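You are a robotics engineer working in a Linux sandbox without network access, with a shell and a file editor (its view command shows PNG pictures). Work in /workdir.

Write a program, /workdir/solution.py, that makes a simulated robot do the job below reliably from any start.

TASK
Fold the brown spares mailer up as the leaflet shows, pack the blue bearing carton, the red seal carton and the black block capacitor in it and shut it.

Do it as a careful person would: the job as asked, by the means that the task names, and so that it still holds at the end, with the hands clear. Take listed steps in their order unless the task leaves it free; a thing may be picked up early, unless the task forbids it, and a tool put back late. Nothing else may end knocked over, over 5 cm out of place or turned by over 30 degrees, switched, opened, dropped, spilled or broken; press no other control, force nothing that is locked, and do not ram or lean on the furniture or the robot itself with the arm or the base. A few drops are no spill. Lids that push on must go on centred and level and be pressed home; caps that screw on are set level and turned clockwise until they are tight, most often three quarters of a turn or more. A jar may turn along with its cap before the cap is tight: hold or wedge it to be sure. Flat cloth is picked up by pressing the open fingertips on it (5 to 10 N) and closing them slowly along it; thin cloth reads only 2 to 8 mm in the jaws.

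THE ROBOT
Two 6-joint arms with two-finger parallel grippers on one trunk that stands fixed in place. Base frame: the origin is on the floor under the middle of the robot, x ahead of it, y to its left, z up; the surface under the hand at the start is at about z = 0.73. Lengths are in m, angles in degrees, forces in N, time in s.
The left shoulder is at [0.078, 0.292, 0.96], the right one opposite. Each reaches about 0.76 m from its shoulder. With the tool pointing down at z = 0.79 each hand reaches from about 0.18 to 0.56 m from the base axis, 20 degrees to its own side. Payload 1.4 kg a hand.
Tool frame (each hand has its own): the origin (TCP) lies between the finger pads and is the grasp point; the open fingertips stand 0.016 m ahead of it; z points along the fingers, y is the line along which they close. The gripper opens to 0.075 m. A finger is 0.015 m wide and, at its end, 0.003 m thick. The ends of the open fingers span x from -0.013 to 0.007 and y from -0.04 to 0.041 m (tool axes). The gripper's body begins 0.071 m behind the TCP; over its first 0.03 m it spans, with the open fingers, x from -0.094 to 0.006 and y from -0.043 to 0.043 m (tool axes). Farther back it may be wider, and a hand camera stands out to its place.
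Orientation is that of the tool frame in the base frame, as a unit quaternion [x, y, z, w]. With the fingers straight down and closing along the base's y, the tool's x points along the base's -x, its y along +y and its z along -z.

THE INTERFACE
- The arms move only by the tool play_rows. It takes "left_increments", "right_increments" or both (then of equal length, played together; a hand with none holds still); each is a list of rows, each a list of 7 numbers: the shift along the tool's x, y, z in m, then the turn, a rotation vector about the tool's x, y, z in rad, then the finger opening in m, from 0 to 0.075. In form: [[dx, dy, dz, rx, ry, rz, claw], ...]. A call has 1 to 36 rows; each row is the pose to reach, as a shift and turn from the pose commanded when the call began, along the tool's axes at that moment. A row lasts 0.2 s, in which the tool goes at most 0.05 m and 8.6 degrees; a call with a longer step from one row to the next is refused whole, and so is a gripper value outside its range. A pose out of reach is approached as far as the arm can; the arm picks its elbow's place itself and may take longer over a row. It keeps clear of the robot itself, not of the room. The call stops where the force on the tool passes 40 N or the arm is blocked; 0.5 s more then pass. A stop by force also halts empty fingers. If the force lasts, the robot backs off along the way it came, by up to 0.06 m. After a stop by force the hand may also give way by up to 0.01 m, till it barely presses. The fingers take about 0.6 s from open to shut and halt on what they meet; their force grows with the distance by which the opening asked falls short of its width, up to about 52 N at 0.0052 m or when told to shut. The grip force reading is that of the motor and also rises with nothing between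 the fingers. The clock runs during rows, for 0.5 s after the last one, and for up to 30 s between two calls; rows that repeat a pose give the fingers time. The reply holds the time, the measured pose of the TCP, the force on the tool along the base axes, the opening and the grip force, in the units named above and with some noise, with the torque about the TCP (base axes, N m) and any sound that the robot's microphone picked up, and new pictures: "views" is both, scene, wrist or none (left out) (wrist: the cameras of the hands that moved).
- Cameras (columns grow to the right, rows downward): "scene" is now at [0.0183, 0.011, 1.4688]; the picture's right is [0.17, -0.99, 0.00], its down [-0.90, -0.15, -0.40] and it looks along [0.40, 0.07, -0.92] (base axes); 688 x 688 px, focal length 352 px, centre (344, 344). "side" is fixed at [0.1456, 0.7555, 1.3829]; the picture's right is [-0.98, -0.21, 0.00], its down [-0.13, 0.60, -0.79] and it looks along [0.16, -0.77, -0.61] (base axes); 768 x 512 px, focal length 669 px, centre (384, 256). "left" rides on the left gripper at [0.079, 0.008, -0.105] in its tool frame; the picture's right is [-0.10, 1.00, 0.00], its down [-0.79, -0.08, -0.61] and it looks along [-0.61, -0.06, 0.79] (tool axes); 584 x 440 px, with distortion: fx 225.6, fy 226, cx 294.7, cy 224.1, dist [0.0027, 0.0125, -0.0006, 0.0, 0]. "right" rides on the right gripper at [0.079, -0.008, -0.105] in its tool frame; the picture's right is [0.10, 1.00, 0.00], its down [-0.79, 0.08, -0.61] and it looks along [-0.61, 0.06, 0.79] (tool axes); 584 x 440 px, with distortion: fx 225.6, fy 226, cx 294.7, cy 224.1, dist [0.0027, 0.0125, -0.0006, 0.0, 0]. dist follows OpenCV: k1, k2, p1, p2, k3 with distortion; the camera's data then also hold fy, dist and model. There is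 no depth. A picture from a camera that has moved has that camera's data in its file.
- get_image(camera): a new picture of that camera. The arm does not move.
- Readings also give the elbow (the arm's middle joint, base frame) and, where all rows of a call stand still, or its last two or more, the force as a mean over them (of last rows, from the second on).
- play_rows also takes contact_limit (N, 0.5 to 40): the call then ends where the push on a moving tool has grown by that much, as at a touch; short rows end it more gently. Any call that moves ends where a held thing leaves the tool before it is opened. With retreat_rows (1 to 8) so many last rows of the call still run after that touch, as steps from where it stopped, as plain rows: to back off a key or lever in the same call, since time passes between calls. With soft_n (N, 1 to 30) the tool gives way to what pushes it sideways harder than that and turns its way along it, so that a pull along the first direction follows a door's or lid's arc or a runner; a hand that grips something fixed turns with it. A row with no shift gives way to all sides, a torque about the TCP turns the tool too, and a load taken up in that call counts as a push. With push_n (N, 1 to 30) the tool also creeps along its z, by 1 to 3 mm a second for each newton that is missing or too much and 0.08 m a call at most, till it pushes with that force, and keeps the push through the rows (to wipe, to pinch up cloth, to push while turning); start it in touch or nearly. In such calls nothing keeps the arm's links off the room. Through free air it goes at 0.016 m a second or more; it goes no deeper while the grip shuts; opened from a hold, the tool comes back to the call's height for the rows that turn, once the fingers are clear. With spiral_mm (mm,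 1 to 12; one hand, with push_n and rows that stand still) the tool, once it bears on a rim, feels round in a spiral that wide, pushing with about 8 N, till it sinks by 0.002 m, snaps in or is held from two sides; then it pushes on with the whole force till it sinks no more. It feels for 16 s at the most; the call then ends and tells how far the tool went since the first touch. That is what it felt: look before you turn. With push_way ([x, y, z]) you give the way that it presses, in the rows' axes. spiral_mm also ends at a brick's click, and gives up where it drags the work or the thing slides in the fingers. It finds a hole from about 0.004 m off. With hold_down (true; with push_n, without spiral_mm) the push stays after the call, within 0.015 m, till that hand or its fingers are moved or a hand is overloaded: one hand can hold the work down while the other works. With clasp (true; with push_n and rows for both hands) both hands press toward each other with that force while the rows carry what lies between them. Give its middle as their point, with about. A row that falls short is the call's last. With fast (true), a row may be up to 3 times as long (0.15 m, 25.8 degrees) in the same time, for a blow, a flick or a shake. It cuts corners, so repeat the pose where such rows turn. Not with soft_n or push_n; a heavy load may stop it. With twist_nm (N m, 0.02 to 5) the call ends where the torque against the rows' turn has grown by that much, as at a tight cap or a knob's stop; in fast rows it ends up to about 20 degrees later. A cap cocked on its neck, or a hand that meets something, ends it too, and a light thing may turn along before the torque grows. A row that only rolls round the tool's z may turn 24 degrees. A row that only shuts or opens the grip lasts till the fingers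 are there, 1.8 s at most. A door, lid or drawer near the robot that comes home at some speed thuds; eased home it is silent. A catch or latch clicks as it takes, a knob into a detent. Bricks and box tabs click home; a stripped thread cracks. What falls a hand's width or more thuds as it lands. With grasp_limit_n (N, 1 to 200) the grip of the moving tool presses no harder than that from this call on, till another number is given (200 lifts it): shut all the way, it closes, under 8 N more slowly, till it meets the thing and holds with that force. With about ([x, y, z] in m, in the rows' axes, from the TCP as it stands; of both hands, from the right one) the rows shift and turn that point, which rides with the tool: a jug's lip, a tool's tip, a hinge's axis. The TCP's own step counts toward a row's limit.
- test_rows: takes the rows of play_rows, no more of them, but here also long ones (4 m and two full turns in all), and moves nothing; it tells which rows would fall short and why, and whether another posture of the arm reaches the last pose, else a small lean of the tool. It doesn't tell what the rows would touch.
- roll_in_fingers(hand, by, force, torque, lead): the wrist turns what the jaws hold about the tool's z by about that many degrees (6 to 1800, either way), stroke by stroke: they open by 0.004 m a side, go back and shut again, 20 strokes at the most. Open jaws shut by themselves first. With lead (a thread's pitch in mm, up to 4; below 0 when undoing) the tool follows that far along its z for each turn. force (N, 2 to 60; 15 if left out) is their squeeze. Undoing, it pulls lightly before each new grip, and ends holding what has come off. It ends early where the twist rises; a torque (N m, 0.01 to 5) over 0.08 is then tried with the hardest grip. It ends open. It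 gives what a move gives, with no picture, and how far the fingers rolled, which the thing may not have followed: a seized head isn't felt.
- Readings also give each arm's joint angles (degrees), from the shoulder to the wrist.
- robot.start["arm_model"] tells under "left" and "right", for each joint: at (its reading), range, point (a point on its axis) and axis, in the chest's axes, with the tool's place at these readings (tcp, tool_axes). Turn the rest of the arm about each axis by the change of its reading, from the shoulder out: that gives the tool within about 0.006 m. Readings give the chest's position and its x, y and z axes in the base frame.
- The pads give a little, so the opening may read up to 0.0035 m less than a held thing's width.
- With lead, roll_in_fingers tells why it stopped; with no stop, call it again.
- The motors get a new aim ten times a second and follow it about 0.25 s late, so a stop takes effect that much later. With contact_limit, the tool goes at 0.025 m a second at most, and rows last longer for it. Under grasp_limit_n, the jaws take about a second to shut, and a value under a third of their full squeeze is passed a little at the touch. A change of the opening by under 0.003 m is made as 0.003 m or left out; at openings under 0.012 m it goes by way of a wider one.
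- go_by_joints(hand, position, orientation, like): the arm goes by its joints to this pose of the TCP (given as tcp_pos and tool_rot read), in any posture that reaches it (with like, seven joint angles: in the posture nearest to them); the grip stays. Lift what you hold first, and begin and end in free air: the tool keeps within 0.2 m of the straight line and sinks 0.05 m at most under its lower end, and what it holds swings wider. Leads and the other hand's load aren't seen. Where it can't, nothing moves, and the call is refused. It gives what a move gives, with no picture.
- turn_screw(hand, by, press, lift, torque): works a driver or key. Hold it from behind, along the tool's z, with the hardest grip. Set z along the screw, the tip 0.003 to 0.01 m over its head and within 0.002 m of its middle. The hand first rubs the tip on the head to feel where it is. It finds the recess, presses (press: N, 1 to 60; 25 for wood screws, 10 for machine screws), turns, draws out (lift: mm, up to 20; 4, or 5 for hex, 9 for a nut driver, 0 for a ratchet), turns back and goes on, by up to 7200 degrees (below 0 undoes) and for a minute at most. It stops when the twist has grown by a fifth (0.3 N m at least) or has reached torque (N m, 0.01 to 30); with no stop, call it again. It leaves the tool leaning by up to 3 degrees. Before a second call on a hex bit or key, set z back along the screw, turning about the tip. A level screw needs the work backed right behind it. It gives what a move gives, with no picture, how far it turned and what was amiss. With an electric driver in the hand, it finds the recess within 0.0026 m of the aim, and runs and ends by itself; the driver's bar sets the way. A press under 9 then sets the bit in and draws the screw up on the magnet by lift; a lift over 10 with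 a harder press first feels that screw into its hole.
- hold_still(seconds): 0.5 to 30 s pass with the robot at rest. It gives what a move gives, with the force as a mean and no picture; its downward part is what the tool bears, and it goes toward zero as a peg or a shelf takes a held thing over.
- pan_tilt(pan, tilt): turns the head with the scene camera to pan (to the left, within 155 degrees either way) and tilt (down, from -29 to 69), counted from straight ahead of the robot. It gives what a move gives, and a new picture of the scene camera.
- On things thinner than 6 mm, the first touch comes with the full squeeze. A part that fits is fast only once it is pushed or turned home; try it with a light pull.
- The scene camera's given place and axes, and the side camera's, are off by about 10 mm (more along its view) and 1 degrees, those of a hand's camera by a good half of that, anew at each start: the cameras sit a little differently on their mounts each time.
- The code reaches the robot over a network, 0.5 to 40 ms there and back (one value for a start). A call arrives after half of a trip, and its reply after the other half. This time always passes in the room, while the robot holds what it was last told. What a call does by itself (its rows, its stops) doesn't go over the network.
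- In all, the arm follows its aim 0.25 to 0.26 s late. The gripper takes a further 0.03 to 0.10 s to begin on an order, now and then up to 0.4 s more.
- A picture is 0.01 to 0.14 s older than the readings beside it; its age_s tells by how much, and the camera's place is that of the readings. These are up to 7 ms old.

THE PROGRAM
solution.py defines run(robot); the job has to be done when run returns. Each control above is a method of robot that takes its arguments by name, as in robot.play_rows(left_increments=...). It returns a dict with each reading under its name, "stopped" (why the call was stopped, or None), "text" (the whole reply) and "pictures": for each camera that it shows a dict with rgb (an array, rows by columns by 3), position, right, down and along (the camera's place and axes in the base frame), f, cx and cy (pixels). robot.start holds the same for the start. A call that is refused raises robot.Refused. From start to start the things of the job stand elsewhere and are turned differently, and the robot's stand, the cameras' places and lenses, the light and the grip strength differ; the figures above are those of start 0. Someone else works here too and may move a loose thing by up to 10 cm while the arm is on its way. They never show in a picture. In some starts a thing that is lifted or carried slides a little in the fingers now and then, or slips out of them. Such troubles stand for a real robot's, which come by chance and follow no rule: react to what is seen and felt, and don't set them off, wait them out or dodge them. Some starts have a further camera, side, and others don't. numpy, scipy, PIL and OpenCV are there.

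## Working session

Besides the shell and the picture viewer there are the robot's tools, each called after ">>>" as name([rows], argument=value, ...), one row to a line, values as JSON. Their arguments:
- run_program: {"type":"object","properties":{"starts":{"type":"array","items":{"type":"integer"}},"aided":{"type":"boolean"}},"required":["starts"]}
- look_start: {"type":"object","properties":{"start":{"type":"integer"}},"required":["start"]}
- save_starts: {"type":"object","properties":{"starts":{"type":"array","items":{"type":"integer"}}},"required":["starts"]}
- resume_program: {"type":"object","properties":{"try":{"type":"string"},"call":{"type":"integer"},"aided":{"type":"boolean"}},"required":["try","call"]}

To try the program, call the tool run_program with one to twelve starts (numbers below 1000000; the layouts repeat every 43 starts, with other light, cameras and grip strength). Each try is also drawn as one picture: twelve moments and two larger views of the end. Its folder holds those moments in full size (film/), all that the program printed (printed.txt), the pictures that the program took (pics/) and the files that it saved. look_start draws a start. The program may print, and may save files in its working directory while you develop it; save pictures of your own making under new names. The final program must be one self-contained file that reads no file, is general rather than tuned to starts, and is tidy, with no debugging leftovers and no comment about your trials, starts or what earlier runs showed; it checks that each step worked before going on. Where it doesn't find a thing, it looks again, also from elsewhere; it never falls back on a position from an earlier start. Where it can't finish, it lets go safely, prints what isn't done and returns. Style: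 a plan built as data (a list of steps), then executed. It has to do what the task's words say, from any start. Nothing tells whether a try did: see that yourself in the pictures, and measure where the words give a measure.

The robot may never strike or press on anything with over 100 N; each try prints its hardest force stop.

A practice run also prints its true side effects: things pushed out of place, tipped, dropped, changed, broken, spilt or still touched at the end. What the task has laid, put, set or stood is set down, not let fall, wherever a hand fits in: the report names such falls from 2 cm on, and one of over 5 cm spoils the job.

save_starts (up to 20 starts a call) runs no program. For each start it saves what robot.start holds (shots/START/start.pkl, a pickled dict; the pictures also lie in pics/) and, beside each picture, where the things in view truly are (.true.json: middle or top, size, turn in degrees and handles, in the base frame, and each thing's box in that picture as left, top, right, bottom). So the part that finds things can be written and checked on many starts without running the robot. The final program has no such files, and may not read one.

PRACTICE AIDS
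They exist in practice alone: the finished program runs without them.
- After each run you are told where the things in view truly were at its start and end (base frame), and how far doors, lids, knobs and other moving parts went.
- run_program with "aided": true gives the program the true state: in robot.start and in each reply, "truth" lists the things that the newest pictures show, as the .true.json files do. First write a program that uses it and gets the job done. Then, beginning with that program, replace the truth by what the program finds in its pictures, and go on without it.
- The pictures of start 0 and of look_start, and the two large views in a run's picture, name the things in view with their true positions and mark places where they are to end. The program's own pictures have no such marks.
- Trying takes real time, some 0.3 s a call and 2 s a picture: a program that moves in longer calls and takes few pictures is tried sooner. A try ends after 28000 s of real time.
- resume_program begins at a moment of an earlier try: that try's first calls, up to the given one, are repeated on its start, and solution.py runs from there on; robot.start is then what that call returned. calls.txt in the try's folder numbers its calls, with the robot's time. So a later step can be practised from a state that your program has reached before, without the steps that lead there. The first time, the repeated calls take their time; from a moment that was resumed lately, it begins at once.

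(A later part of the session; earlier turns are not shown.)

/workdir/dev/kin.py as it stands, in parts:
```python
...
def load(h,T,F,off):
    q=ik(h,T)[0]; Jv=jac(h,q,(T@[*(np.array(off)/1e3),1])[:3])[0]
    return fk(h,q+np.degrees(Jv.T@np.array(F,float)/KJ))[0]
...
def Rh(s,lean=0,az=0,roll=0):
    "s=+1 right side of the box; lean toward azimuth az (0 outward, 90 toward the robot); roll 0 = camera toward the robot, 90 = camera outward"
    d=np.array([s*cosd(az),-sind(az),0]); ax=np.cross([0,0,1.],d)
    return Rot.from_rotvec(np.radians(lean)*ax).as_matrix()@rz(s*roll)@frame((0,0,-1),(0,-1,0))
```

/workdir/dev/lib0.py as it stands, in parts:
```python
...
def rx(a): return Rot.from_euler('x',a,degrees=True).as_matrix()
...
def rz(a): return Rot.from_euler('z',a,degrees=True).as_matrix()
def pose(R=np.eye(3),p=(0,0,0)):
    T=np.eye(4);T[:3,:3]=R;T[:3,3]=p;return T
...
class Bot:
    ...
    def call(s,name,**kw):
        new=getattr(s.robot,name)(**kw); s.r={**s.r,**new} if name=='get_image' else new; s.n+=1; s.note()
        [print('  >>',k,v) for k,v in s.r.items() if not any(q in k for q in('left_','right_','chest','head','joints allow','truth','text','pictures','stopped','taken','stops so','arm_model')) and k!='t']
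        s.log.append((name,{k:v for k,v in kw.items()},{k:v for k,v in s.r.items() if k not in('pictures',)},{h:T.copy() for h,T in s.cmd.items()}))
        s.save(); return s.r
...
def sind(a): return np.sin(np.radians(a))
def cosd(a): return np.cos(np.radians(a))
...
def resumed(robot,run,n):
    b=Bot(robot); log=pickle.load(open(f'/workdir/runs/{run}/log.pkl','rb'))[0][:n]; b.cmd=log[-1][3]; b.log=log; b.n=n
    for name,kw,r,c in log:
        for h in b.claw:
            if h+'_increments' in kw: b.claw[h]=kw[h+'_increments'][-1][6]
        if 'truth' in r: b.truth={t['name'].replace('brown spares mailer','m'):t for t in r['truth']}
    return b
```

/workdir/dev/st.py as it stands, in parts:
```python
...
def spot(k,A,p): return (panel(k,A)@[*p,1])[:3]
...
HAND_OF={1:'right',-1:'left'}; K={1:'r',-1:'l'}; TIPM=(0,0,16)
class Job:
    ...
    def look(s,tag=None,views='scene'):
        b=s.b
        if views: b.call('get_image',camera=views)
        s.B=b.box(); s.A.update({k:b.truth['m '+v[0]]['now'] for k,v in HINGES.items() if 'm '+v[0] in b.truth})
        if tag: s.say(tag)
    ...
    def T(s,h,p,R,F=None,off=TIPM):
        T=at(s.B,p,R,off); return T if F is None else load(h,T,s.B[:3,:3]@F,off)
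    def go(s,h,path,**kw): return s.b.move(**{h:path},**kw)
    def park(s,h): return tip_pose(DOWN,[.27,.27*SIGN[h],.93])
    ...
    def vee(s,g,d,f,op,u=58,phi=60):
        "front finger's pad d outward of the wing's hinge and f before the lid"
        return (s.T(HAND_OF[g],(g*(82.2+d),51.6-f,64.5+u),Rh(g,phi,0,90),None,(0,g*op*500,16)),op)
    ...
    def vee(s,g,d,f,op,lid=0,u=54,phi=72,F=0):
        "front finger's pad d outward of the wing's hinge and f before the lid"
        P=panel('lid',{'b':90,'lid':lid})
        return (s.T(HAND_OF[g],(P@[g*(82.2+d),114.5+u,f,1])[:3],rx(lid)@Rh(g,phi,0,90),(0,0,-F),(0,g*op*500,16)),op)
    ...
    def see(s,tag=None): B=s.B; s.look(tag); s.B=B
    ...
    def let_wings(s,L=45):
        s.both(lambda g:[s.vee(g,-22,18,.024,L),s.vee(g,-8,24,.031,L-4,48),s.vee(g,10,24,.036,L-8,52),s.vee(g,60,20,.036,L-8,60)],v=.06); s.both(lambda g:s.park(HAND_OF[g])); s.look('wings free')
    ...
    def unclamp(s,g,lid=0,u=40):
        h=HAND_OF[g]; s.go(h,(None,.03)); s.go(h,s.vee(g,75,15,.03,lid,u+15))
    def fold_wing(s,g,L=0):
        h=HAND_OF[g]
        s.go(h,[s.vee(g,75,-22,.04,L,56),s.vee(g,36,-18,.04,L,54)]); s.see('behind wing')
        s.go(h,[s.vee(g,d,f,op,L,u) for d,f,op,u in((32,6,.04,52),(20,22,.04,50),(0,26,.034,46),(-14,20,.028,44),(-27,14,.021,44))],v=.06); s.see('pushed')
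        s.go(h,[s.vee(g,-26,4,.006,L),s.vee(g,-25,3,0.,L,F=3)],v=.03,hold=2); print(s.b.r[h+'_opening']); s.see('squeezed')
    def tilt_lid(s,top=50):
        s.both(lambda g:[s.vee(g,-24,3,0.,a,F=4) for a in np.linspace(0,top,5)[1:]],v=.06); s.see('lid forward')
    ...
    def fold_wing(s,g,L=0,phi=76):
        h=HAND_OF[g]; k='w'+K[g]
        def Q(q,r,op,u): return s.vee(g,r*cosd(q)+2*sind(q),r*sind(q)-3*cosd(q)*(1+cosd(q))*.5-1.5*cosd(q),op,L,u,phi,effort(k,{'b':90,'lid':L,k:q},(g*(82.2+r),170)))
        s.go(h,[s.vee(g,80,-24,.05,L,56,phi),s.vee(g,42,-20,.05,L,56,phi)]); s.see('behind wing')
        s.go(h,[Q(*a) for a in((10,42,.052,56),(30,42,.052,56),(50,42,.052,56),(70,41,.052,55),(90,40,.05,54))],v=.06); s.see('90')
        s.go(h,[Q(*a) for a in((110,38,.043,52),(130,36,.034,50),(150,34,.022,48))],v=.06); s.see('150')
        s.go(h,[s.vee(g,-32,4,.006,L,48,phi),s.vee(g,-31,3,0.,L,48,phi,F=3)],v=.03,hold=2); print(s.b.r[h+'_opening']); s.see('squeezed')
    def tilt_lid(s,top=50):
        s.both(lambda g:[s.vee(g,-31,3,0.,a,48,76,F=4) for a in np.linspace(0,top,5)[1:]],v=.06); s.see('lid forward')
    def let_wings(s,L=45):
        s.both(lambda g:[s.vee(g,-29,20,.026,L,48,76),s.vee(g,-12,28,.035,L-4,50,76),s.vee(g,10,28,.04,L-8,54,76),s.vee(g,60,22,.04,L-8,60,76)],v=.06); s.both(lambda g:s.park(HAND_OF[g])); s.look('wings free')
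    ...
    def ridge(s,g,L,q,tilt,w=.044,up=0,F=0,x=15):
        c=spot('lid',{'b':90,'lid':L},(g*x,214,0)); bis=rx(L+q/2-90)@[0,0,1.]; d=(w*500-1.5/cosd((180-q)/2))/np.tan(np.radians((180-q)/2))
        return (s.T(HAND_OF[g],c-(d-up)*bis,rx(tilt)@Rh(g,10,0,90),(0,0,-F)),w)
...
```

```bash
cd /workdir; cat >> dev/st.py <<'E'
    def shut(s,g,F=16,L=None):
        h=HAND_OF[g]; L=s.A['lid']+s.A['b']-90 if L is None else L; q=s.A['tuck']; W=lambda q:.08*sind((180-q)/2)
        s.go(h,[(s.T(h,(g*130,-20,215),Rh(g,10,0,90)),.06),s.ridge(g,L,q,-10,W(q),up=55),s.ridge(g,L,q,-12,W(q),up=12)]); s.see('over ridge')
        for a,q,t,f in((35,q+4,-5,2),(45,100,5,2),(50,113,13,2),(58,115,22,3),(66,115,28,3)): s.go(h,s.ridge(g,a,q,t,W(q),F=f),v=.05); s.see(f'lid {a}')
        P=lambda L,u,tl,op,F:(s.T(h,spot('lid',{'b':90,'lid':L},(g*15,114.5+u,-1.5)),rx(tl)@Rh(g,10,0,90),(0,0,-F),(0,-g*(op*500+1.5),16)),op)
        s.go(h,[P(70,66,12,.052,3),P(75,66,2,.07,4)],v=.05); s.see('front finger clear')
        s.go(h,[P(82,68,0,.075,4),P(90,72,0,.075,6)],v=.04); s.see('down')
        s.go(h,P(90,72,0,.075,F),v=.02,hold=3); s.see('pressed')
        s.go(h,[P(90,72,0,.075,0),(pose(p=(0,0,.06))@P(90,72,0,.075,0)[0],.075),s.park(h)]); s.look('off')
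E
cat > dev/e33.py <<'E'
def run(robot):
    b=resumed(robot,'054_start29',234); b.strict=True; J=Job(b); J.only=('lid','tuck','wl','wr')
    def need(c):
        if not c: raise SystemExit('check')
    try:
        g=-1; h='left'; s=J; J.B=pose(rz(-95),(.384,.013,.73))
        def Q(q,r,op,d=-34,k=1):
            off=1.5+7*sind(q)+7*max(0,cosd(q)); return s.vee(g,d,r*sind(q)-off*cosd(q),op,0,99.5+r*cosd(q)+off*sind(q),76,0)
        s.go(h,[Q(125,40,.048,k=0),Q(100,44,.06,k=0),Q(75,48,.06,k=0),Q(65,48,.06,k=0),Q(65,48,.06,70,0)],v=.08); s.see('tuck rest')
        J.B=pose(rz(-90),(.385,0,.73)); J.go('right',J.vee(1,-12,1.5,0.,0,26,72,F=4)); J.look('squared')
        J.fold_wing(-1); need(b.r['left_opening']>.001); J.unclamp(1); J.fold_wing(1); need(b.r['right_opening']>.001); J.tilt_lid(); J.let_wings(); J.shut(-1,L=19); b.call('hold_still',seconds=10); J.look('later')
    except SystemExit as e: print(e); J.look('abort')
E
cat dev/lib0.py dev/kin.py dev/st.py dev/e33.py > solution.py
```

```text
(no output)
```

>>> resume_program(try="054_start29", call=234, aided=true)

```text
start 29: the program ran to its end; ended at 424 s after 3 calls; force stops 0; side effects: pk mailer lid is still touched; pk mailer right dust is still touched; picture: runs/057_start29/film.png
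truly, at the start (base frame, m): brown spares mailer middle [0.42, -0.002, 0.731], turned -89.0 degrees; blue bearing carton middle [0.528, 0.243, 0.738], turned 72.0 degrees; brown spares mailer inside top [0.424, -0.002, 0.733], turned -89.0 degrees; red seal carton middle [0.53, 0.33, 0.74], turned -118.0 degrees; black block capacitor middle [0.648, -0.285, 0.739], turned 131.0 degrees; brown spares mailer right front ear middle [0.341, -0.116, 0.731], turned to -0.0 degrees (shut 90.0, open 0.0); brown spares mailer right wall top middle [0.424, -0.161, 0.731], turned to -0.0 degrees (shut 90.0, open 0.0); brown spares mailer right outer wall middle [0.423, -0.127, 0.731], turned to -0.0 degrees (shut 90.0, open 0.0); brown spares mailer right inner wall middle [0.425, -0.195, 0.731], turned to -0.0 degrees (shut 90.0, open 0.0); brown spares mailer right back ear middle [0.504, -0.112, 0.731], turned to 0.0 degrees (shut 90.0, open 0.0); brown spares mailer front wall middle [0.337, -0.004, 0.731], turned to 0.0 degrees (shut 90.0, open 0.0); brown spares mailer back wall middle [0.503, 0.001, 0.731], turned to -0.0 degrees (shut 90.0, open 0.0); brown spares mailer right lid wing middle [0.587, -0.102, 0.731], turned to 0.0 degrees (shut 90.0, open 0.0); large former block middle [0.42, 0.49, 0.736], turned -8.0 degrees; brown spares mailer left front ear middle [0.335, 0.109, 0.731], turned to -0.0 degrees (shut 90.0, open 0.0); brown spares mailer lid middle [0.584, 0.003, 0.731], turned to -0.0 degrees (shut 90.0, open 0.0)
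truly, at the end (base frame, m): brown spares mailer middle [0.383, 0.013, 0.732], turned -95.0 degrees; blue bearing carton middle [0.528, 0.243, 0.738], turned 72.0 degrees; brown spares mailer inside top [0.387, 0.012, 0.734], turned -95.0 degrees; red seal carton middle [0.53, 0.33, 0.74], turned -118.0 degrees; black block capacitor middle [0.648, -0.285, 0.739], turned 131.0 degrees; brown spares mailer right lid wing middle [0.423, -0.096, 0.844], turned to 0.5 degrees (shut 90.0, open 0.0); brown spares mailer right wall top middle [0.376, -0.077, 0.796], turned to 79.9 degrees (shut 90.0, open 0.0); brown spares mailer right inner wall middle [0.375, -0.073, 0.766], turned to 99.4 degrees (shut 90.0, open 0.0); brown spares mailer right outer wall middle [0.375, -0.081, 0.764], turned to 89.6 degrees (shut 90.0, open 0.0); brown spares mailer lid middle [0.432, 0.008, 0.844], turned to 2.6 degrees (shut 90.0, open 0.0); brown spares mailer left lid wing middle [0.442, 0.113, 0.844], turned to -0.8 degrees (shut 90.0, open 0.0); brown spares mailer back wall middle [0.434, 0.008, 0.763], turned to 90.5 degrees (shut 90.0, open 0.0); brown spares mailer tuck flap middle [0.403, 0.011, 0.897], turned to 80.8 degrees (shut 90.0, open 0.0); brown spares mailer front wall middle [0.331, 0.017, 0.764], turned to 89.4 degrees (shut 90.0, open 0.0); brown spares mailer left wall top middle [0.391, 0.102, 0.796], turned to 80.3 degrees (shut 90.0, open 0.0); brown spares mailer left outer wall middle [0.391, 0.106, 0.764], turned to 89.6 degrees (shut 90.0, open 0.0)
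truly, parts that move: brown spares mailer right front ear turns from 90 (shut) to 0 (open) degrees: -0 at the start, -0 to 89.5 on the way, 89.5 at the end; brown spares mailer right wall top turns from 90 (shut) to 0 (open) degrees: -0 at the start, -0 to 79.9 on the way, 79.9 at the end; brown spares mailer right outer wall turns from 90 (shut) to 0 (open) degrees: -0 at the start, -0 to 89.6 on the way, 89.6 at the end; brown spares mailer right inner wall turns from 90 (shut) to 0 (open) degrees: -0 at the start, -0 to 99.4 on the way, 99.4 at the end; brown spares mailer right back ear turns from 90 (shut) to 0 (open) degrees: 0 at the start, 0 to 0 on the way, 0 at the end; brown spares mailer front wall turns from 90 (shut) to 0 (open) degrees: 0 at the start, 0 to 89.4 on the way, 89.4 at the end; brown spares mailer back wall turns from 90 (shut) to 0 (open) degrees: -0 at the start, -0 to 90.6 on the way, 90.5 at the end; brown spares mailer right lid wing turns from 90 (shut) to 0 (open) degrees: 0 at the start, -0.6 to 3.8 on the way, 0.5 at the end
  >> left hand out of reach, approached as far as the arm can row 14 (row 14: joint 6 at its end (1 is at the shoulder); short by 0.009 m and 1.0 degrees)
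STOP None [('left hand out of reach, approached as far as the arm can', 'row 14 (row 14: joint 6 at its end (1 is at the shoulder); short by 0.009 m and 1.0 degrees)')]
stopped
  >> left hand out of reach, approached as far as the arm can row 14 (row 14: joint 6 at its end (1 is at the shoulder); short by 0.009 m and 1.0 degrees)
237 abort lid=3 tuck=81 | 0.383 0.013 0.732 -95.0 1 | l[-143   44  196][ 1 -2  0] r[71 49 91][ 0 -2  4]
```

```bash
cd /workdir; sed -i 's/,76,0)$/,76 if d<0 else 62,0)/' dev/e33.py; cat dev/lib0.py dev/kin.py dev/st.py dev/e33.py > solution.py; grep -n "62,0" dev/e33.py
```

```text
8:            off=1.5+7*sind(q)+7*max(0,cosd(q)); return s.vee(g,d,r*sind(q)-off*cosd(q),op,0,99.5+r*cosd(q)+off*sind(q),76 if d<0 else 62,0)
```

>>> resume_program(try="054_start29", call=234, aided=true)

```text
start 29: the program ran to its end; ended at 435 s after 15 calls; force stops 0; side effects: pk mailer lid is still touched; pk mailer left dust is still touched; picture: runs/058_start29/film.png
truly, at the start (base frame, m): brown spares mailer middle [0.42, -0.002, 0.731], turned -89.0 degrees; blue bearing carton middle [0.528, 0.243, 0.738], turned 72.0 degrees; brown spares mailer inside top [0.424, -0.002, 0.733], turned -89.0 degrees; red seal carton middle [0.53, 0.33, 0.74], turned -118.0 degrees; black block capacitor middle [0.648, -0.285, 0.739], turned 131.0 degrees; brown spares mailer right front ear middle [0.341, -0.116, 0.731], turned to -0.0 degrees (shut 90.0, open 0.0); brown spares mailer right wall top middle [0.424, -0.161, 0.731], turned to -0.0 degrees (shut 90.0, open 0.0); brown spares mailer right outer wall middle [0.423, -0.127, 0.731], turned to -0.0 degrees (shut 90.0, open 0.0); brown spares mailer right inner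 wall middle [0.425, -0.195, 0.731], turned to -0.0 degrees (shut 90.0, open 0.0); brown spares mailer right back ear middle [0.504, -0.112, 0.731], turned to 0.0 degrees (shut 90.0, open 0.0); brown spares mailer front wall middle [0.337, -0.004, 0.731], turned to 0.0 degrees (shut 90.0, open 0.0); brown spares mailer back wall middle [0.503, 0.001, 0.731], turned to -0.0 degrees (shut 90.0, open 0.0); brown spares mailer right lid wing middle [0.587, -0.102, 0.731], turned to 0.0 degrees (shut 90.0, open 0.0); large former block middle [0.42, 0.49, 0.736], turned -8.0 degrees; brown spares mailer left front ear middle [0.335, 0.109, 0.731], turned to -0.0 degrees (shut 90.0, open 0.0); brown spares mailer lid middle [0.584, 0.003, 0.731], turned to -0.0 degrees (shut 90.0, open 0.0)
truly, at the end (base frame, m): brown spares mailer middle [0.38, 0.0, 0.733], turned -89.0 degrees; blue bearing carton middle [0.528, 0.243, 0.738], turned 72.0 degrees; brown spares mailer inside top [0.384, 0.0, 0.734], turned -89.0 degrees; red seal carton middle [0.53, 0.33, 0.74], turned -118.0 degrees; black block capacitor middle [0.648, -0.285, 0.739], turned 131.0 degrees; brown spares mailer left lid wing middle [0.425, 0.06, 0.844], turned to 172.0 degrees (shut 90.0, open 0.0); brown spares mailer right lid wing middle [0.432, -0.104, 0.844], turned to 1.3 degrees (shut 90.0, open 0.0); brown spares mailer right wall top middle [0.384, -0.09, 0.797], turned to 79.9 degrees (shut 90.0, open 0.0); brown spares mailer left wall top middle [0.38, 0.09, 0.797], turned to 80.3 degrees (shut 90.0, open 0.0); brown spares mailer lid middle [0.43, 0.001, 0.844], turned to 5.4 degrees (shut 90.0, open 0.0); brown spares mailer right inner wall middle [0.383, -0.086, 0.767], turned to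 99.4 degrees (shut 90.0, open 0.0); brown spares mailer right outer wall middle [0.383, -0.094, 0.765], turned to 89.6 degrees (shut 90.0, open 0.0); brown spares mailer tuck flap middle [0.398, 0.0, 0.896], turned to 80.7 degrees (shut 90.0, open 0.0); brown spares mailer left inner wall middle [0.379, 0.086, 0.767], turned to 98.9 degrees (shut 90.0, open 0.0); brown spares mailer left outer wall middle [0.379, 0.093, 0.765], turned to 89.6 degrees (shut 90.0, open 0.0); brown spares mailer right front ear middle [0.354, -0.091, 0.764], turned to 89.5 degrees (shut 90.0, open 0.0)
truly, parts that move: brown spares mailer right front ear turns from 90 (shut) to 0 (open) degrees: -0 at the start, -0 to 89.5 on the way, 89.5 at the end; brown spares mailer right wall top turns from 90 (shut) to 0 (open) degrees: -0 at the start, -0 to 79.9 on the way, 79.9 at the end; brown spares mailer right outer wall turns from 90 (shut) to 0 (open) degrees: -0 at the start, -0 to 89.6 on the way, 89.6 at the end; brown spares mailer right inner wall turns from 90 (shut) to 0 (open) degrees: -0 at the start, -0 to 99.4 on the way, 99.4 at the end; brown spares mailer right back ear turns from 90 (shut) to 0 (open) degrees: 0 at the start, 0 to 0 on the way, 0 at the end; brown spares mailer front wall turns from 90 (shut) to 0 (open) degrees: 0 at the start, 0 to 89.4 on the way, 89.4 at the end; brown spares mailer back wall turns from 90 (shut) to 0 (open) degrees: -0 at the start, -0 to 90.6 on the way, 90.4 at the end; brown spares mailer right lid wing turns from 90 (shut) to 0 (open) degrees: 0 at the start, -0.3 to 2.3 on the way, 1.3 at the end
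237 tuck rest lid=3 tuck=81 | 0.383 0.013 0.732 -95.0 1 | l[-152   43  196][ 0 -1  0] r[71 49 91][ 1 -2  4] 
239 squared tuck=81 | 0.38 0.003 0.733 -91.0 1 | l[-158   57  196][ 1  0 -1] r[71 53 91][0 0 6] 
241 behind wing tuck=81 | 0.38 0.003 0.733 -91.0 1 | l[-125   99  122][0 1 0] r[71 53 91][-1  0  4] 
243 90 tuck=81 wl=88 | 0.379 0.002 0.733 -90.0 1 | l[-84  39 118][-1  1  0] r[71 52 91][0 0 5] 
245 150 lid=3 tuck=81 wl=156 | 0.382 0.003 0.734 -91.0 2 | l[-55  52 112][-1 -2  0] r[72 52 91][-1  0  4] 
0.0056
247 squeezed lid=6 tuck=81 wl=172 | 0.38 0.0 0.734 -89.0 3 | l[-56  50 110][0 1 4] r[71 52 91][ 1 -2  4] 
  >> right hand out of reach, approached as far as the arm can row 1 (row 1: the arm can't take that pose from this posture; short by 0.0 m and 4.0 degrees)
STOP None [('right hand out of reach, approached as far as the arm can', "row 1 (row 1: the arm can't take that pose from this posture; short by 0.0 m and 4.0 degrees)")]
stopped
  >> right hand out of reach, approached as far as the arm can row 1 (row 1: the arm can't take that pose from this posture; short by 0.0 m and 4.0 degrees)
249 abort lid=5 tuck=81 wl=172 | 0.38 0.0 0.733 -89.0 2 | l[-55  49 110][-2  0  5] r[70 52 92][1 0 0]
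```

```bash
cd /workdir; python - <<'E'
import pickle
L=pickle.load(open('runs/058_start29/log.pkl','rb'))[0]
for n,kw,r,c in L[-14:]:
    print(n,r['left_joint angles'],r['right_joint angles'])
E
sed -i "s/b.strict=True/b.strict=False/" dev/e33.py;  cat dev/lib0.py dev/kin.py dev/st.py dev/e33.py > solution.py
```

```text
play_rows [-0.1, 29.7, 0.0, 89.2, 67.9, 28.0, -101.0] [12.9, 32.9, 0.0, 126.4, -22.9, 25.6, -46.9]
get_image [-0.1, 29.7, 0.0, 89.2, 67.9, 28.0, -101.0] [12.9, 32.9, 0.0, 126.4, -22.9, 25.6, -46.9]
play_rows [-0.1, 29.7, 0.0, 89.2, 67.8, 28.0, -101.0] [10.9, 35.3, 0.0, 118.8, -6.7, 21.3, -58.0]
get_image [-0.1, 29.7, 0.0, 89.2, 67.8, 28.0, -101.0] [10.9, 35.3, 0.0, 118.8, -6.7, 21.3, -58.0]
play_rows [1.3, 43.5, 0.0, 92.6, 40.3, 15.2, -89.4] [10.9, 35.4, 0.0, 118.8, -6.7, 21.3, -58.0]
get_image [1.3, 43.5, 0.0, 92.6, 40.3, 15.2, -89.4] [10.9, 35.4, 0.0, 118.8, -6.7, 21.3, -58.0]
play_rows [7.7, 30.9, 0.0, 119.6, 3.7, 16.3, -66.3] [10.9, 35.4, 0.0, 118.8, -6.6, 21.1, -58.4]
get_image [7.7, 30.9, 0.0, 119.6, 3.7, 16.3, -66.3] [10.9, 35.4, 0.0, 118.8, -6.6, 21.1, -58.4]
play_rows [12.0, 33.4, 0.0, 120.0, -13.3, 19.5, -54.5] [10.9, 35.3, 0.0, 118.8, -7.0, 21.4, -58.1]
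get_image [12.0, 33.4, 0.0, 120.0, -13.3, 19.5, -54.5] [10.9, 35.3, 0.0, 118.8, -7.0, 21.4, -58.1]
play_rows [12.1, 33.9, 0.0, 119.5, -11.3, 18.8, -52.7] [10.9, 35.3, 0.0, 118.8, -7.0, 21.5, -59.4]
get_image [12.1, 33.9, 0.0, 119.5, -11.3, 18.8, -52.7] [10.9, 35.3, 0.0, 118.8, -7.0, 21.5, -59.4]
play_rows [12.1, 33.8, 0.0, 119.6, -11.0, 18.6, -53.2] [10.9, 35.2, 0.0, 118.9, -7.0, 21.4, -59.6]
get_image [12.1, 33.8, 0.0, 119.6, -11.0, 18.6, -53.2] [10.9, 35.2, 0.0, 118.9, -7.0, 21.4, -59.6]
```

>>> resume_program(try="054_start29", call=234, aided=true)

```text
start 29: the program ran to its end; ended at 485 s after 50 calls; force stops 0; side effects: none; picture: runs/059_start29/film.png
truly, at the start (base frame, m): brown spares mailer middle [0.42, -0.002, 0.731], turned -89.0 degrees; blue bearing carton middle [0.528, 0.243, 0.738], turned 72.0 degrees; brown spares mailer inside top [0.424, -0.002, 0.733], turned -89.0 degrees; red seal carton middle [0.53, 0.33, 0.74], turned -118.0 degrees; black block capacitor middle [0.648, -0.285, 0.739], turned 131.0 degrees; brown spares mailer right front ear middle [0.341, -0.116, 0.731], turned to -0.0 degrees (shut 90.0, open 0.0); brown spares mailer right wall top middle [0.424, -0.161, 0.731], turned to -0.0 degrees (shut 90.0, open 0.0); brown spares mailer right outer wall middle [0.423, -0.127, 0.731], turned to -0.0 degrees (shut 90.0, open 0.0); brown spares mailer right inner wall middle [0.425, -0.195, 0.731], turned to -0.0 degrees (shut 90.0, open 0.0); brown spares mailer right back ear middle [0.504, -0.112, 0.731], turned to 0.0 degrees (shut 90.0, open 0.0); brown spares mailer front wall middle [0.337, -0.004, 0.731], turned to 0.0 degrees (shut 90.0, open 0.0); brown spares mailer back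 wall middle [0.503, 0.001, 0.731], turned to -0.0 degrees (shut 90.0, open 0.0); brown spares mailer right lid wing middle [0.587, -0.102, 0.731], turned to 0.0 degrees (shut 90.0, open 0.0); large former block middle [0.42, 0.49, 0.736], turned -8.0 degrees; brown spares mailer left front ear middle [0.335, 0.109, 0.731], turned to -0.0 degrees (shut 90.0, open 0.0); brown spares mailer lid middle [0.584, 0.003, 0.731], turned to -0.0 degrees (shut 90.0, open 0.0)
truly, at the end (base frame, m): brown spares mailer middle [0.369, 0.0, 0.731], turned -89.0 degrees; blue bearing carton middle [0.528, 0.243, 0.738], turned 72.0 degrees; brown spares mailer inside top [0.373, 0.0, 0.733], turned -89.0 degrees; red seal carton middle [0.53, 0.33, 0.74], turned -118.0 degrees; black block capacitor middle [0.648, -0.285, 0.739], turned 131.0 degrees; brown spares mailer right wall top middle [0.37, -0.09, 0.795], turned to 79.9 degrees (shut 90.0, open 0.0); brown spares mailer left wall top middle [0.369, 0.09, 0.795], turned to 80.4 degrees (shut 90.0, open 0.0); brown spares mailer right front ear middle [0.341, -0.091, 0.762], turned to 89.5 degrees (shut 90.0, open 0.0); brown spares mailer right outer wall middle [0.37, -0.094, 0.763], turned to 89.6 degrees (shut 90.0, open 0.0); brown spares mailer right inner wall middle [0.37, -0.087, 0.765], turned to 99.3 degrees (shut 90.0, open 0.0); brown spares mailer left outer wall middle [0.369, 0.093, 0.763], turned to 89.6 degrees (shut 90.0, open 0.0); brown spares mailer right lid wing middle [0.372, -0.078, 0.769], turned to 99.3 degrees (shut 90.0, open 0.0); brown spares mailer left inner wall middle [0.369, 0.086, 0.765], turned to 98.9 degrees (shut 90.0, open 0.0); brown spares mailer left lid wing middle [0.37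, 0.077, 0.77], turned to 103.1 degrees (shut 90.0, open 0.0); brown spares mailer lid middle [0.37, 0.0, 0.792], turned to 91.4 degrees (shut 90.0, open 0.0); brown spares mailer front wall middle [0.317, -0.001, 0.763], turned to 89.2 degrees (shut 90.0, open 0.0)
truly, parts that move: brown spares mailer right front ear turns from 90 (shut) to 0 (open) degrees: -0 at the start, -0 to 89.5 on the way, 89.5 at the end; brown spares mailer right wall top turns from 90 (shut) to 0 (open) degrees: -0 at the start, -0 to 79.9 on the way, 79.9 at the end; brown spares mailer right outer wall turns from 90 (shut) to 0 (open) degrees: -0 at the start, -0 to 89.6 on the way, 89.6 at the end; brown spares mailer right inner wall turns from 90 (shut) to 0 (open) degrees: -0 at the start, -0 to 99.4 on the way, 99.3 at the end; brown spares mailer right back ear turns from 90 (shut) to 0 (open) degrees: 0 at the start, 0 to 0 on the way, 0 at the end; brown spares mailer front wall turns from 90 (shut) to 0 (open) degrees: 0 at the start, 0 to 89.5 on the way, 89.2 at the end; brown spares mailer back wall turns from 90 (shut) to 0 (open) degrees: -0 at the start, -0 to 91.2 on the way, 91.2 at the end; brown spares mailer right lid wing turns from 90 (shut) to 0 (open) degrees: 0 at the start, -0.4 to 172 on the way, 99.3 at the end
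ng lid=4 tuck=81 wl=172 | 0.384 -0.001 0.731 -89.0 0 | l[-56  46 110][ 0 -1  4] r[129  89 112][ 1  0 -1] 
253 90 lid=4 tuck=81 wl=172 wr=89 | 0.382 0.0 0.732 -90.0 0 | l[-56  46 111][-1  1  4] r[ 86  32 110][ 1  0 -1] 
255 150 lid=5 tuck=81 wl=172 wr=162 | 0.385 -0.001 0.732 -88.0 0 | l[-55  46 111][1 1 3] r[ 59  44 106][ 1 -2  0] 
0.0063
257 squeezed lid=4 tuck=81 wl=172 wr=172 | 0.386 0.0 0.731 -89.0 0 | l[-56  45 111][-2  1  3] r[ 57  43 104][3 0 3] 
259 lid forward lid=41 tuck=81 wl=172 wr=172 | 0.382 0.002 0.731 -90.0 0 | l[-56  18  95][-3  0  5] r[57 20 93][1 1 5] 
262 wings free lid=17 tuck=81 wl=103 wr=100 | 0.387 0.002 0.731 -91.0 0 | l[-265 -122  198][0 1 0] r[ 276 -112  192][0 0 1] 
  >> left hand out of reach, approached as far as the arm can row 19 (row 19: joint 4 at its end (1 is at the shoulder); short by 0.016 m and 1.0 degrees)
STOP None [('left hand out of reach, approached as far as the arm can', 'row 19 (row 19: joint 4 at its end (1 is at the shoulder); short by 0.016 m and 1.0 degrees)')]
  >> left hand out of reach, approached as far as the arm can row 19 (row 19: joint 4 at its end (1 is at the shoulder); short by 0.016 m and 1.0 degrees)
264 over ridge lid=17 tuck=81 wl=103 wr=100 | 0.387 0.002 0.731 -91.0 0 | l[-32  24 184][-1 -1  0] r[ 276 -112  191][0 1 0] 
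266 lid 35 lid=30 tuck=98 wl=103 wr=99 | 0.386 0.001 0.731 -91.0 0 | l[-18 -10 122][0 2 2] r[ 275 -111  191][0 0 0] 
268 lid 45 lid=40 tuck=109 wl=103 wr=99 | 0.384 0.001 0.731 -91.0 0 | l[-17 -13 107][1 1 3] r[ 275 -109  191][1 0 0] 
270 lid 50 lid=49 tuck=115 wl=103 wr=99 | 0.385 0.0 0.731 -91.0 0 | l[-18 -16  99][0 0 3] r[ 274 -110  191][ 0 -1  0] 
272 lid 58 lid=57 tuck=115 wl=103 wr=99 | 0.385 0.0 0.731 -91.0 0 | l[-18 -20  89][1 0 2] r[ 274 -110  191][ 0 -1  1] 
274 lid 66 lid=64 tuck=115 wl=103 wr=99 | 0.385 0.0 0.731 -91.0 0 | l[-18 -22  80][1 1 3] r[ 274 -110  191][0 0 0] 
276 front finger clear lid=66 tuck=106 wl=103 wr=99 | 0.378 -0.001 0.731 -91.0 0 | l[-17 -36  84][-2 -1  4] r[ 273 -104  191][ 0 -1  0] 
278 down lid=86 tuck=93 wl=103 wr=99 | 0.373 -0.001 0.731 -90.0 0 | l[-18 -42  67][1 1 3] r[ 271 -103  191][0 0 0] 
280 pressed lid=91 tuck=88 wl=103 wr=99 | 0.369 0.0 0.731 -89.0 0 | l[-19 -42  63][0 1 6] r[ 271 -104  191][0 0 0] 
282 off lid=91 tuck=88 wl=103 wr=99 | 0.369 0.0 0.731 -89.0 0 | l[-270  -97  201][0 1 0] r[ 271 -104  191][0 0 0] 
284 later lid=91 tuck=88 wl=103 wr=99 | 0.369 0.0 0.731 -89.0 0 | l[-271  -97  201][0 0 0] r[ 271 -104  191][ 0  0 -1]
```

```bash
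cd /workdir; python - <<'E'
import pickle
L=pickle.load(open('runs/059_start29/log.pkl','rb'))[0]
for i,(n,kw,r,c) in enumerate(L):
    if i>270:
        t={x['name'][20:]:x.get('now') for x in r.get('truth',[]) if 'lid' in x['name'] or 'tuck' in x['name'] or 'front wall' in x['name']}
        print(i+1,n,r['t'],r.get('heard'),t)
print(L[278][2]['text'][:1500])
E
```

```text
272 get_image 463.9 None {'tuck flap': 115.2, 'lid': 56.7, 'left lid wing': 103.1, 'front wall': 89.5, 'right lid wing': 99.4}
273 play_rows 464.9 None {'tuck flap': 115.2, 'lid': 63.6, 'front wall': 89.5, 'left lid wing': 103.1, 'right lid wing': 99.4}
274 get_image 464.9 None {'tuck flap': 115.2, 'lid': 63.7, 'front wall': 89.5, 'left lid wing': 103.1, 'right lid wing': 99.4}
275 play_rows 466.7 None {'tuck flap': 105.5, 'lid': 65.7, 'front wall': 89.5, 'left lid wing': 103.1, 'right lid wing': 99.3}
276 get_image 466.7 None {'tuck flap': 105.5, 'lid': 65.7, 'front wall': 89.5, 'left lid wing': 103.1, 'right lid wing': 99.3}
277 play_rows 468.1 None {'tuck flap': 93.4, 'lid': 86.1, 'front wall': 89.3, 'left lid wing': 103.1, 'right lid wing': 99.3}
278 get_image 468.1 None {'tuck flap': 93.4, 'lid': 86.1, 'front wall': 89.3, 'left lid wing': 103.1, 'right lid wing': 99.3}
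279 play_rows 470.0 None {'lid': 91.4, 'front wall': 89.2, 'tuck flap': 88.1, 'left lid wing': 103.1, 'right lid wing': 99.3}
280 get_image 470.0 None {'lid': 91.4, 'front wall': 89.2, 'tuck flap': 88.1, 'left lid wing': 103.1, 'right lid wing': 99.3}
281 play_rows 474.1 None {'right lid wing': 99.3, 'left lid wing': 103.1, 'lid': 91.4, 'front wall': 89.2}
282 get_image 474.1 None {'right lid wing': 99.3, 'left lid wing': 103.1, 'lid': 91.4, 'front wall': 89.2}
283 hold_still 484.7 None {'right lid wing': 99.3, 'left lid wing': 103.1, 'lid': 91.4, 'front wall': 89.2}
284 get_image 484.7 None {'right lid wing': 99.3, 'left lid wing': 103.1, 'lid': 91.4, 'front wall': 89.2}
t: 470.0
left_tcp_pos: [0.3264, 0.0208, 0.809]
left_tool_rot: [0.709, 0.7, -0.065, 0.057]
left_force: [0.7, 0.3, 6.3]
left_mean force: [1.02, -0.29, 7.28]
left_torque: [0.03, -0.31, 0.03]
left_opening: 0.0749
left_finger_force: 0.0
left_joint angles: [47.7, 34.5, 0.0, 98.7, 40.0, 82.8, -42.7]
left_elbow: [0.1739, 0.1751, 1.1782]
right_tcp_pos: [0.2697, -0.2724, 0.9373]
right_tool_rot: [0.0, 1.0, 0.002, 0.0]
right_force: [-0.4, 0.0, 0.0]
right_mean force: [-0.2, 0.37, 0.19]
right_torque: [0.03, 0.01, -0.01]
right_opening: 0.0459
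right_finger_force: 0.0
right_joint angles: [6.1, -2.9, 0.0, 117.1, 65.7, 89.8, 6.1]
right_elbow: [0.0671, -0.2991, 1.2241]
left joints allow a turn about the tool's z of: [70.0, -170.0]
chest position: [-0.0002, -0.0002, 0.96]
chest axes: [[1.0, 0.0, 0.0001], [0.0, 1.0, 0.0], [-0.0001, 0.0, 1.0]]
head pan, tilt: [-3.5, 56.6]
stops so far: 6, the hardest at 51 N
```

View /workdir/runs/059_start29/film.png

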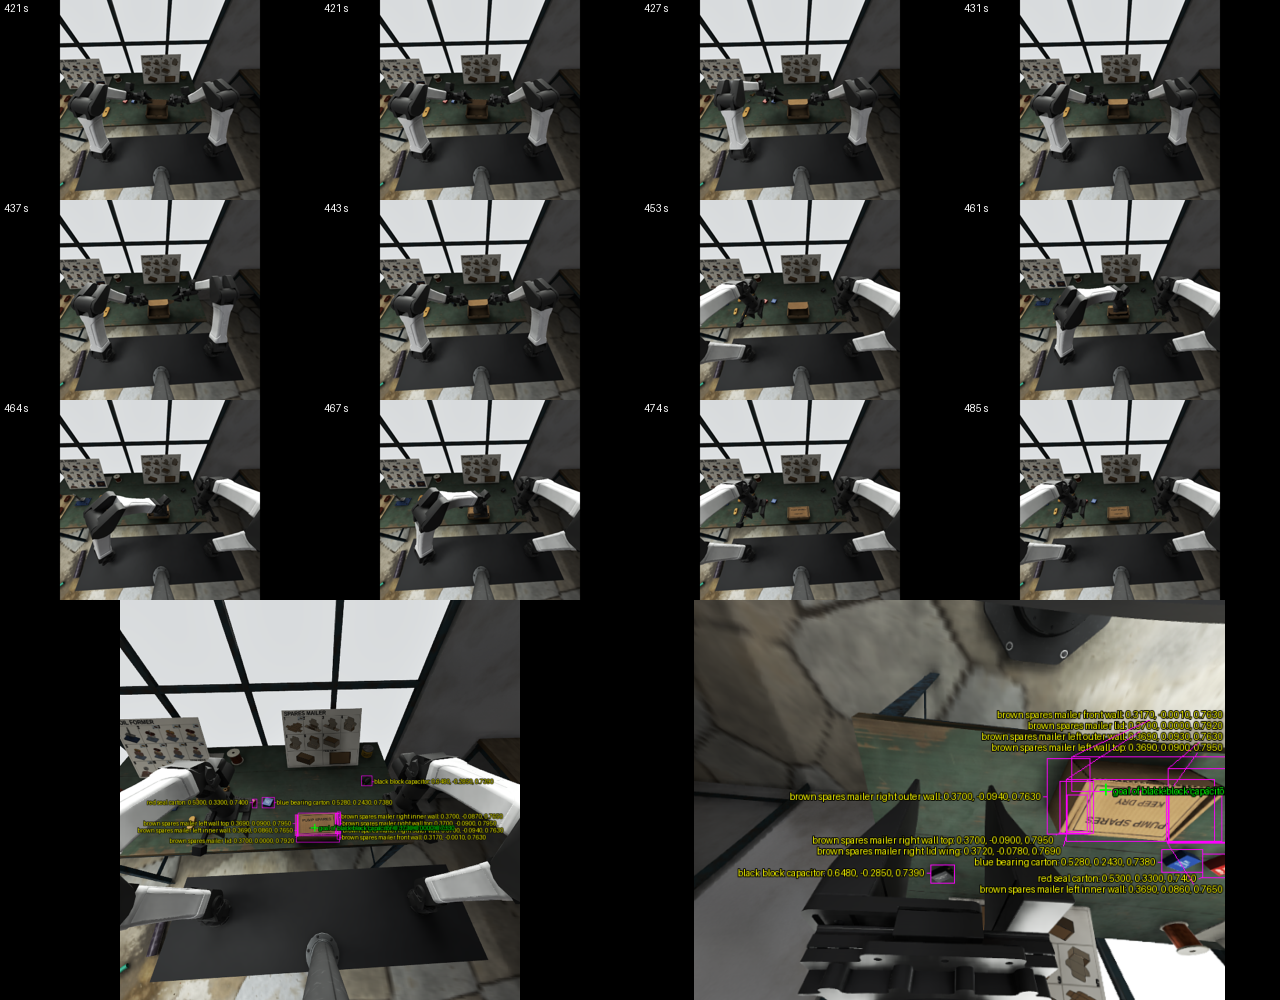

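```bash
cd /workdir; cat tools/geo.py tools/search.py tools/tr.py
```

```text
"""offline clearance model: convex pieces of the arms, the beam and the mailer"""
import numpy as np, mujoco, cv2
from scipy.spatial import ConvexHull
exec(open('/workdir/dev/lib0.py').read()); exec(open('/workdir/dev/kin.py').read())
def boxv(x,y,z): return np.array([(a,b,c) for a in x for b in y for c in z],float)
def cyl(ax,c,r,lo,hi,n=14):
    t=np.linspace(0,2*np.pi,n,endpoint=False); P=[]
    for h in(lo,hi):
        for a in t:
            p=[c[0]+r*np.cos(a),c[1]+r*np.sin(a)]; p.insert(ax,h); P.append(p)
    return np.array(P)
def slab(rows): return np.array([(x,y,z) for z,x0,x1,t in rows for x in(x0,x1) for y in(0,t)],float)
FING=[slab([(16,-7,6.5,3),(0,-17,7,5),(-10,-27,7,7)]),slab([(-10,-27,7,7),(-30,-46,7,15),(-42,-60,7,20)]),slab([(-42,-60,7,20),(-52,-77,7,24)]),slab([(-52,-77,7,24),(-58,-96,7,25),(-71,-96,7,25)])]
HAND={'plate':boxv((-97,10),(-50,50),(-90,-71)),'body':cyl(2,(-44,0),31,-200,-90),'bump':boxv((-96,-70),(-16,16),(-121,-90)),'stalk':boxv((-15,80),(-10,10),(-134,-122)),'cam':boxv((66,103),(-22,22),(-140,-102))}
# link4 frame: origin W, z=u, y=n, x=a5(-x is where the motor sticks out)
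L4={'m5':np.vstack([cyl(0,(0,0),32,-92,-36),boxv((-92,-36),(-32,32),(-50,-49))]),'m4':np.vstack([cyl(1,(0,-74),36,-38,38),boxv((-40,30),(-38,38),(-45,-44))])}
ARM={'fore':cyl(2,(0,0),42,-20,230)}
def frames(h,T,op):
    q=ik(h,T)[0]; _,P,A=fk(h,q); n=A[1]; u=unit(P[4]-P[3]); f=unit(P[3]-P[2]); g=unit(P[2]-P[1])
    out={}
    for k,v in HAND.items(): out[k]=(v,T)
    for s in(1,-1):
        for i,v in enumerate(FING): out[f'f{"pm"[s<0]}{i}']=(v*[1,s,1],T@pose(p=(0,s*op/2,0)))
    F=pose(np.column_stack([np.cross(n,u),n,u]),P[4])
    for k,v in L4.items(): out[k]=(v,F)
    out['fore']=(ARM['fore'],pose(np.column_stack([np.cross(n,f),n,f]),P[2]))
    out['upper']=(cyl(2,(0,0),45,0,290),pose(np.column_stack([np.cross(n,g),n,g]),P[1]))
    return out
BEAM=(boxv((-80,155),(-430,430),(795,880)),np.eye(4))
def plate(pts): return np.array([(x,y,z) for x,y in pts for z in(-1.5,1.5)],float)
def hinge(p,ax,a): 
    R=Rot.from_rotvec(np.radians(a)*np.array(ax,float)).as_matrix(); p=np.array(p)/1e3; return pose(R,p-R@p)
def mailer(B,A={}):
    g=lambda k:A.get(k,0); O=B@pose(p=(0,0,.0015)); out={}
    rect=lambda x0,x1,y0,y1:plate([(x0,y0),(x1,y0),(x1,y1),(x0,y1)])
    out['base']=(rect(-93.3,93.3,-51.6,51.6),O)
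    for w,sy in(('f',-1),('b',1)):
        W=O@hinge((0,sy*51.6,0),(sy,0,0),g(w)); out[w]=(rect(-90,90,sy*51.6,sy*114.5),W)
        for k,sx in(('l',-1),('r',1)):
            out['e'+w+k]=(plate([(sx*x,sy*y) for x,y in((90,54),(137,55),(137,97),(112,110),(90,111))]),W@hinge((sx*90,0,0),(0,-sx,0),g('e'+w+k)))
    L=W@hinge((0,114.5,0),(1,0,0),g('lid')); out['lid']=(rect(-82.2,82.2,114.5,214),L)
    out['tuck']=(plate([(sx*x,y) for sx in(1,-1) for x,y in((77.5,214),(77.5,248),(71,263.5),(55.5,270))]),L@hinge((0,214,0),(1,0,0),g('tuck')))
    for k,sx in(('l',-1),('r',1)):
        out['w'+k]=(plate([(sx*x,y) for x,y in((82.2,116),(103,123),(122,138),(136,159),(136,187),(82.2,207))]),L@hinge((sx*82.2,0,0),(0,-sx,0),g('w'+k)))
        S=O@hinge((sx*93.3,0,0),(0,-sx,0),g('o'+k)); out['o'+k]=(rect(sx*93.3,sx*156.3,-51.6,51.6),S)
        S=S@hinge((sx*156.3,0,0),(0,-sx,0),g('t'+k)); out['t'+k]=(rect(sx*156.3,sx*163.1,-49,49),S)
        S=S@hinge((sx*163.1,0,0),(0,-sx,0),g('i'+k)); out['i'+k]=(plate([(sx*163.1,-48),(sx*224,-45.5),(sx*224,45.5),(sx*163.1,48)]),S)
    return out
_M={}
def scene(parts):
    key=tuple(parts)
    if key not in _M:
        a=''.join(f'<mesh name="m{i}" vertex="{" ".join(map(str,(v/1e3).ravel()))}"/>' for i,(v,_) in enumerate(parts.values()))
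        b=''.join(f'<body mocap="true"><geom type="mesh" mesh="m{i}"/></body>' for i in range(len(parts)))
        m=mujoco.MjModel.from_xml_string(f'<mujoco><asset>{a}</asset><worldbody>{b}</worldbody></mujoco>'); _M[key]=(m,mujoco.MjData(m))
    m,d=_M[key]
    for i,(_,T) in enumerate(parts.values()): d.mocap_pos[i]=T[:3,3]; d.mocap_quat[i]=np.roll(Rot.from_matrix(T[:3,:3]).as_quat(),1)
    mujoco.mj_kinematics(m,d); return m,d
def world(L=None,R=None,B=None,A={}):
    parts={'beam':BEAM}
    for h,x in(('left',L),('right',R)):
        if x is not None: parts.update({h[0].upper()+'.'+k:v for k,v in frames(h,*x).items()})
    if B is not None: parts.update({'M.'+k:v for k,v in mailer(B,A).items()})
    return parts
def gaps(parts,lim=.03):
    m,d=scene(parts); N=list(parts); out={}
    C=d.geom_xpos; rb=m.geom_rbound
    for i,a in enumerate(N):
        if a[:2] not in('L.','R.'): continue
        v,T=parts[a]; zmin=((v/1e3)@T[2,:3]+T[2,3]).min()-.73
        if zmin<lim and not a.endswith('0'): out[(a,'table')]=zmin
        for j,b in enumerate(N):
            if b[:2]==a[:2] or (b[:2]=='L.') or (b=='beam' and a.endswith('upper')): continue
            if np.linalg.norm(C[i]-C[j])>rb[i]+rb[j]+lim: continue
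            x=mujoco.mj_geomDistance(m,d,i,j,lim,None)
            if x<lim: out[(a,b)]=x
    return out
def report(parts,lim=.012):
    g=gaps(parts,lim); best={}
    for (a,b),x in g.items():
        k=(a[0],b if b[0] not in 'LR' else b[0])
        if k not in best or x<best[k][0]: best[k]=(x,a,b)
    return ' '.join(f'{a}|{b}:{x*1e3:.0f}' for x,a,b in sorted(best.values()))
def proj(pic,P):
    d=P-np.array(pic['position']); z=d@np.array(pic['along'])
    return np.stack([d@np.array(pic['right'])/z*pic['f']+pic['cx'],d@np.array(pic['down'])/z*pic['f']+pic['cy']],-1)
def overlay(pic,parts,S=2,gam=.6):
    im=cv2.resize(((pic['rgb']/255.)**gam*255).astype('uint8'),None,fx=S,fy=S,interpolation=cv2.INTER_CUBIC)
    for k,(v,T) in parts.items():
        P=(v/1e3)@T[:3,:3].T+T[:3,3]
        if ((P-pic['position'])@np.array(pic['along'])).min()<.01: continue
        uv=(proj(pic,P)+.0)*S; cv2.polylines(im,[cv2.convexHull(uv.astype('i4'))],True,(255,0,0) if k[0]!='M' else (0,255,255),1)
    return im
def draw(parts,eye,at,size=(600,500),f=1400):
    a=unit(np.array(at)-eye); r=unit(np.cross(a,[0,0,1.]) if abs(a[2])<.999 else [0,-1,0]); dn=np.cross(a,r)
    pic=dict(position=np.array(eye,float),along=a,right=r,down=dn,f=f,cx=size[0]/2,cy=size[1]/2)
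    im=np.full((size[1],size[0],3),235,'uint8'); zb=np.zeros(size[::-1]); X,Y=np.meshgrid(np.arange(size[0]),np.arange(size[1]))
    ray=np.stack([(X-pic['cx'])/f,(Y-pic['cy'])/f],-1)@np.array([r,dn])+a
    for k,(v,T) in parts.items():
        P=(v/1e3)@T[:3,:3].T+T[:3,3]
        if ((P-eye)@a).min()<.02: continue
        H=ConvexHull(P); uv=proj(pic,P); col=np.array({'M':(215,165,100),'L':(110,150,230),'R':(110,200,120)}.get(k[0],(120,120,120)))
        for s,e in zip(H.simplices,H.equations):
            dd=e[:3]@eye+e[3]
            if dd<=0: continue
            mk=np.zeros(size[::-1],'uint8'); cv2.fillConvexPoly(mk,np.round(uv[s]).astype('i4'),1); yy,xx=np.nonzero(mk)
            iz=-(ray[yy,xx]@e[:3])/dd; iz=np.minimum(iz,1/((P[s]-eye)@a).min()); ok=iz>zb[yy,xx]; zb[yy[ok],xx[ok]]=iz[ok]
            im[yy[ok],xx[ok]]=col*(.55+.45*abs(e[:3]@unit([.3,.5,.8])))
    return im
def save(ims,cols,fn='/tmp/v/a.png'):
    ims=list(ims); ims+=[ims[0]*0]*(-len(ims)%cols)
    cv2.imwrite(fn,np.vstack([np.hstack(ims[k:k+cols]) for k in range(0,len(ims),cols)])[...,::-1])
_D=np.random.default_rng(0).normal(size=(1500,3)); _D/=np.linalg.norm(_D,axis=1)[:,None]; _N={}
def _hull(v,T):
    k=v.tobytes()
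    if k not in _N: _N[k]=np.unique(ConvexHull(v).equations[:,:3].round(4),axis=0)
    P=(v/1e3)@T[:3,:3].T+T[:3,3]; c=P.mean(0); return P,_N[k]@T[:3,:3].T,c,np.linalg.norm(P-c,axis=1).max()
def gaps(parts,lim=.03):
    H={k:_hull(*v) for k,v in parts.items()}; out={}
    for a,(P,n,c,r) in H.items():
        if a[:2] not in('L.','R.'): continue
        if P[:,2].min()-.73<lim and not a.endswith('0'): out[(a,'table')]=P[:,2].min()-.73
        for b,(Q,m,e,q) in H.items():
            if b[:2]==a[:2] or b[:2]=='L.' or (b=='beam' and a.endswith('upper')) or np.linalg.norm(c-e)>r+q+lim: continue
            D=np.vstack([n,-m]); x=((Q@D.T).min(0)-(P@D.T).max(0)).max()
            if x<lim: x=max(x,((Q@_D.T).min(0)-(P@_D.T).max(0)).max())
            if x<lim: out[(a,b)]=x
    return out
exec(open('/workdir/tools/geo.py').read())
import itertools
def BX(x,y=0,yaw=-90): return pose(rz(yaw),(x,y,.73))
def margin(h,T):
    q,L=ik(h,T); m=np.minimum(q-LO,HI-q); m[2]=99
    return min(m.min(),(0.514-L)*1e3)
def clear(parts,who,skip=(),lim=.03):
    g=gaps(parts,lim); g={k:v for k,v in g.items() if (k[0][0]==who or k[1][0]==who) and not (k[0][2]=='f' and k[0][-1] in '01' and k[0][3] in 'pm' and (k[1] in skip))}
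    if not g: return lim*1e3,None
    k=min(g,key=g.get); return g[k]*1e3,k
def search(cases,grid,top=6,h='right',xs=(.37,.42)):
    out=[]
    for prm in itertools.product(*grid):
        worst=(99,None); jm=99
        for x in xs:
            B=BX(x)
            for i,(L,R,Bm,A,skip) in enumerate(cases(B,*prm)):
                jm=min(jm,margin(h,(R if h=='right' else L)[0]))
            if jm<4: break
        if jm<4: continue
        for x in xs:
            for i,(L,R,Bm,A,skip) in enumerate(cases(BX(x),*prm)):
                c,k=clear(world(L,R,Bm,A),h[0].upper(),skip)
                if c<worst[0]: worst=(c,(i,)+(k or ()))
                if c<-8: break
            if worst[0]<-8: break
        out.append((worst[0],jm,prm,worst[1]))
    out.sort(key=lambda o:-min(o[0],o[1]*2))
    for o in out[:top]: print(f'clear {o[0]:.0f} joint {o[1]:.0f}',o[2],o[3])
def on(B,A,part,p): return (inv(B)@mailer(B,A)[part][1]@[*(np.array(p)/1e3),1])[:3]*1e3
import json,glob,sys
def truth(s):
    T={}
    for f in glob.glob(f'/workdir/shots/{s}/pics/*.true.json'):
        for t in json.load(open(f))['things']:
            T.setdefault(t['name'],t)
    return T
if __name__=='__main__':
    for s in range(43):
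        T=truth(s)
        m=T['brown spares mailer']
        print(s,m['centre'],m['size'],m['yaw'],T.get('brown spares mailer inside',{}).get('size'),'|',' | '.join(f"{n[:5]} {T[n]['centre']} {T[n]['size']} {T[n]['yaw']}" for n in T if 'mailer' not in n))
    for n,t in truth(0).items(): print(t)
    names=set()
    for s in range(43): names|=set(truth(s))
    print(names)
```

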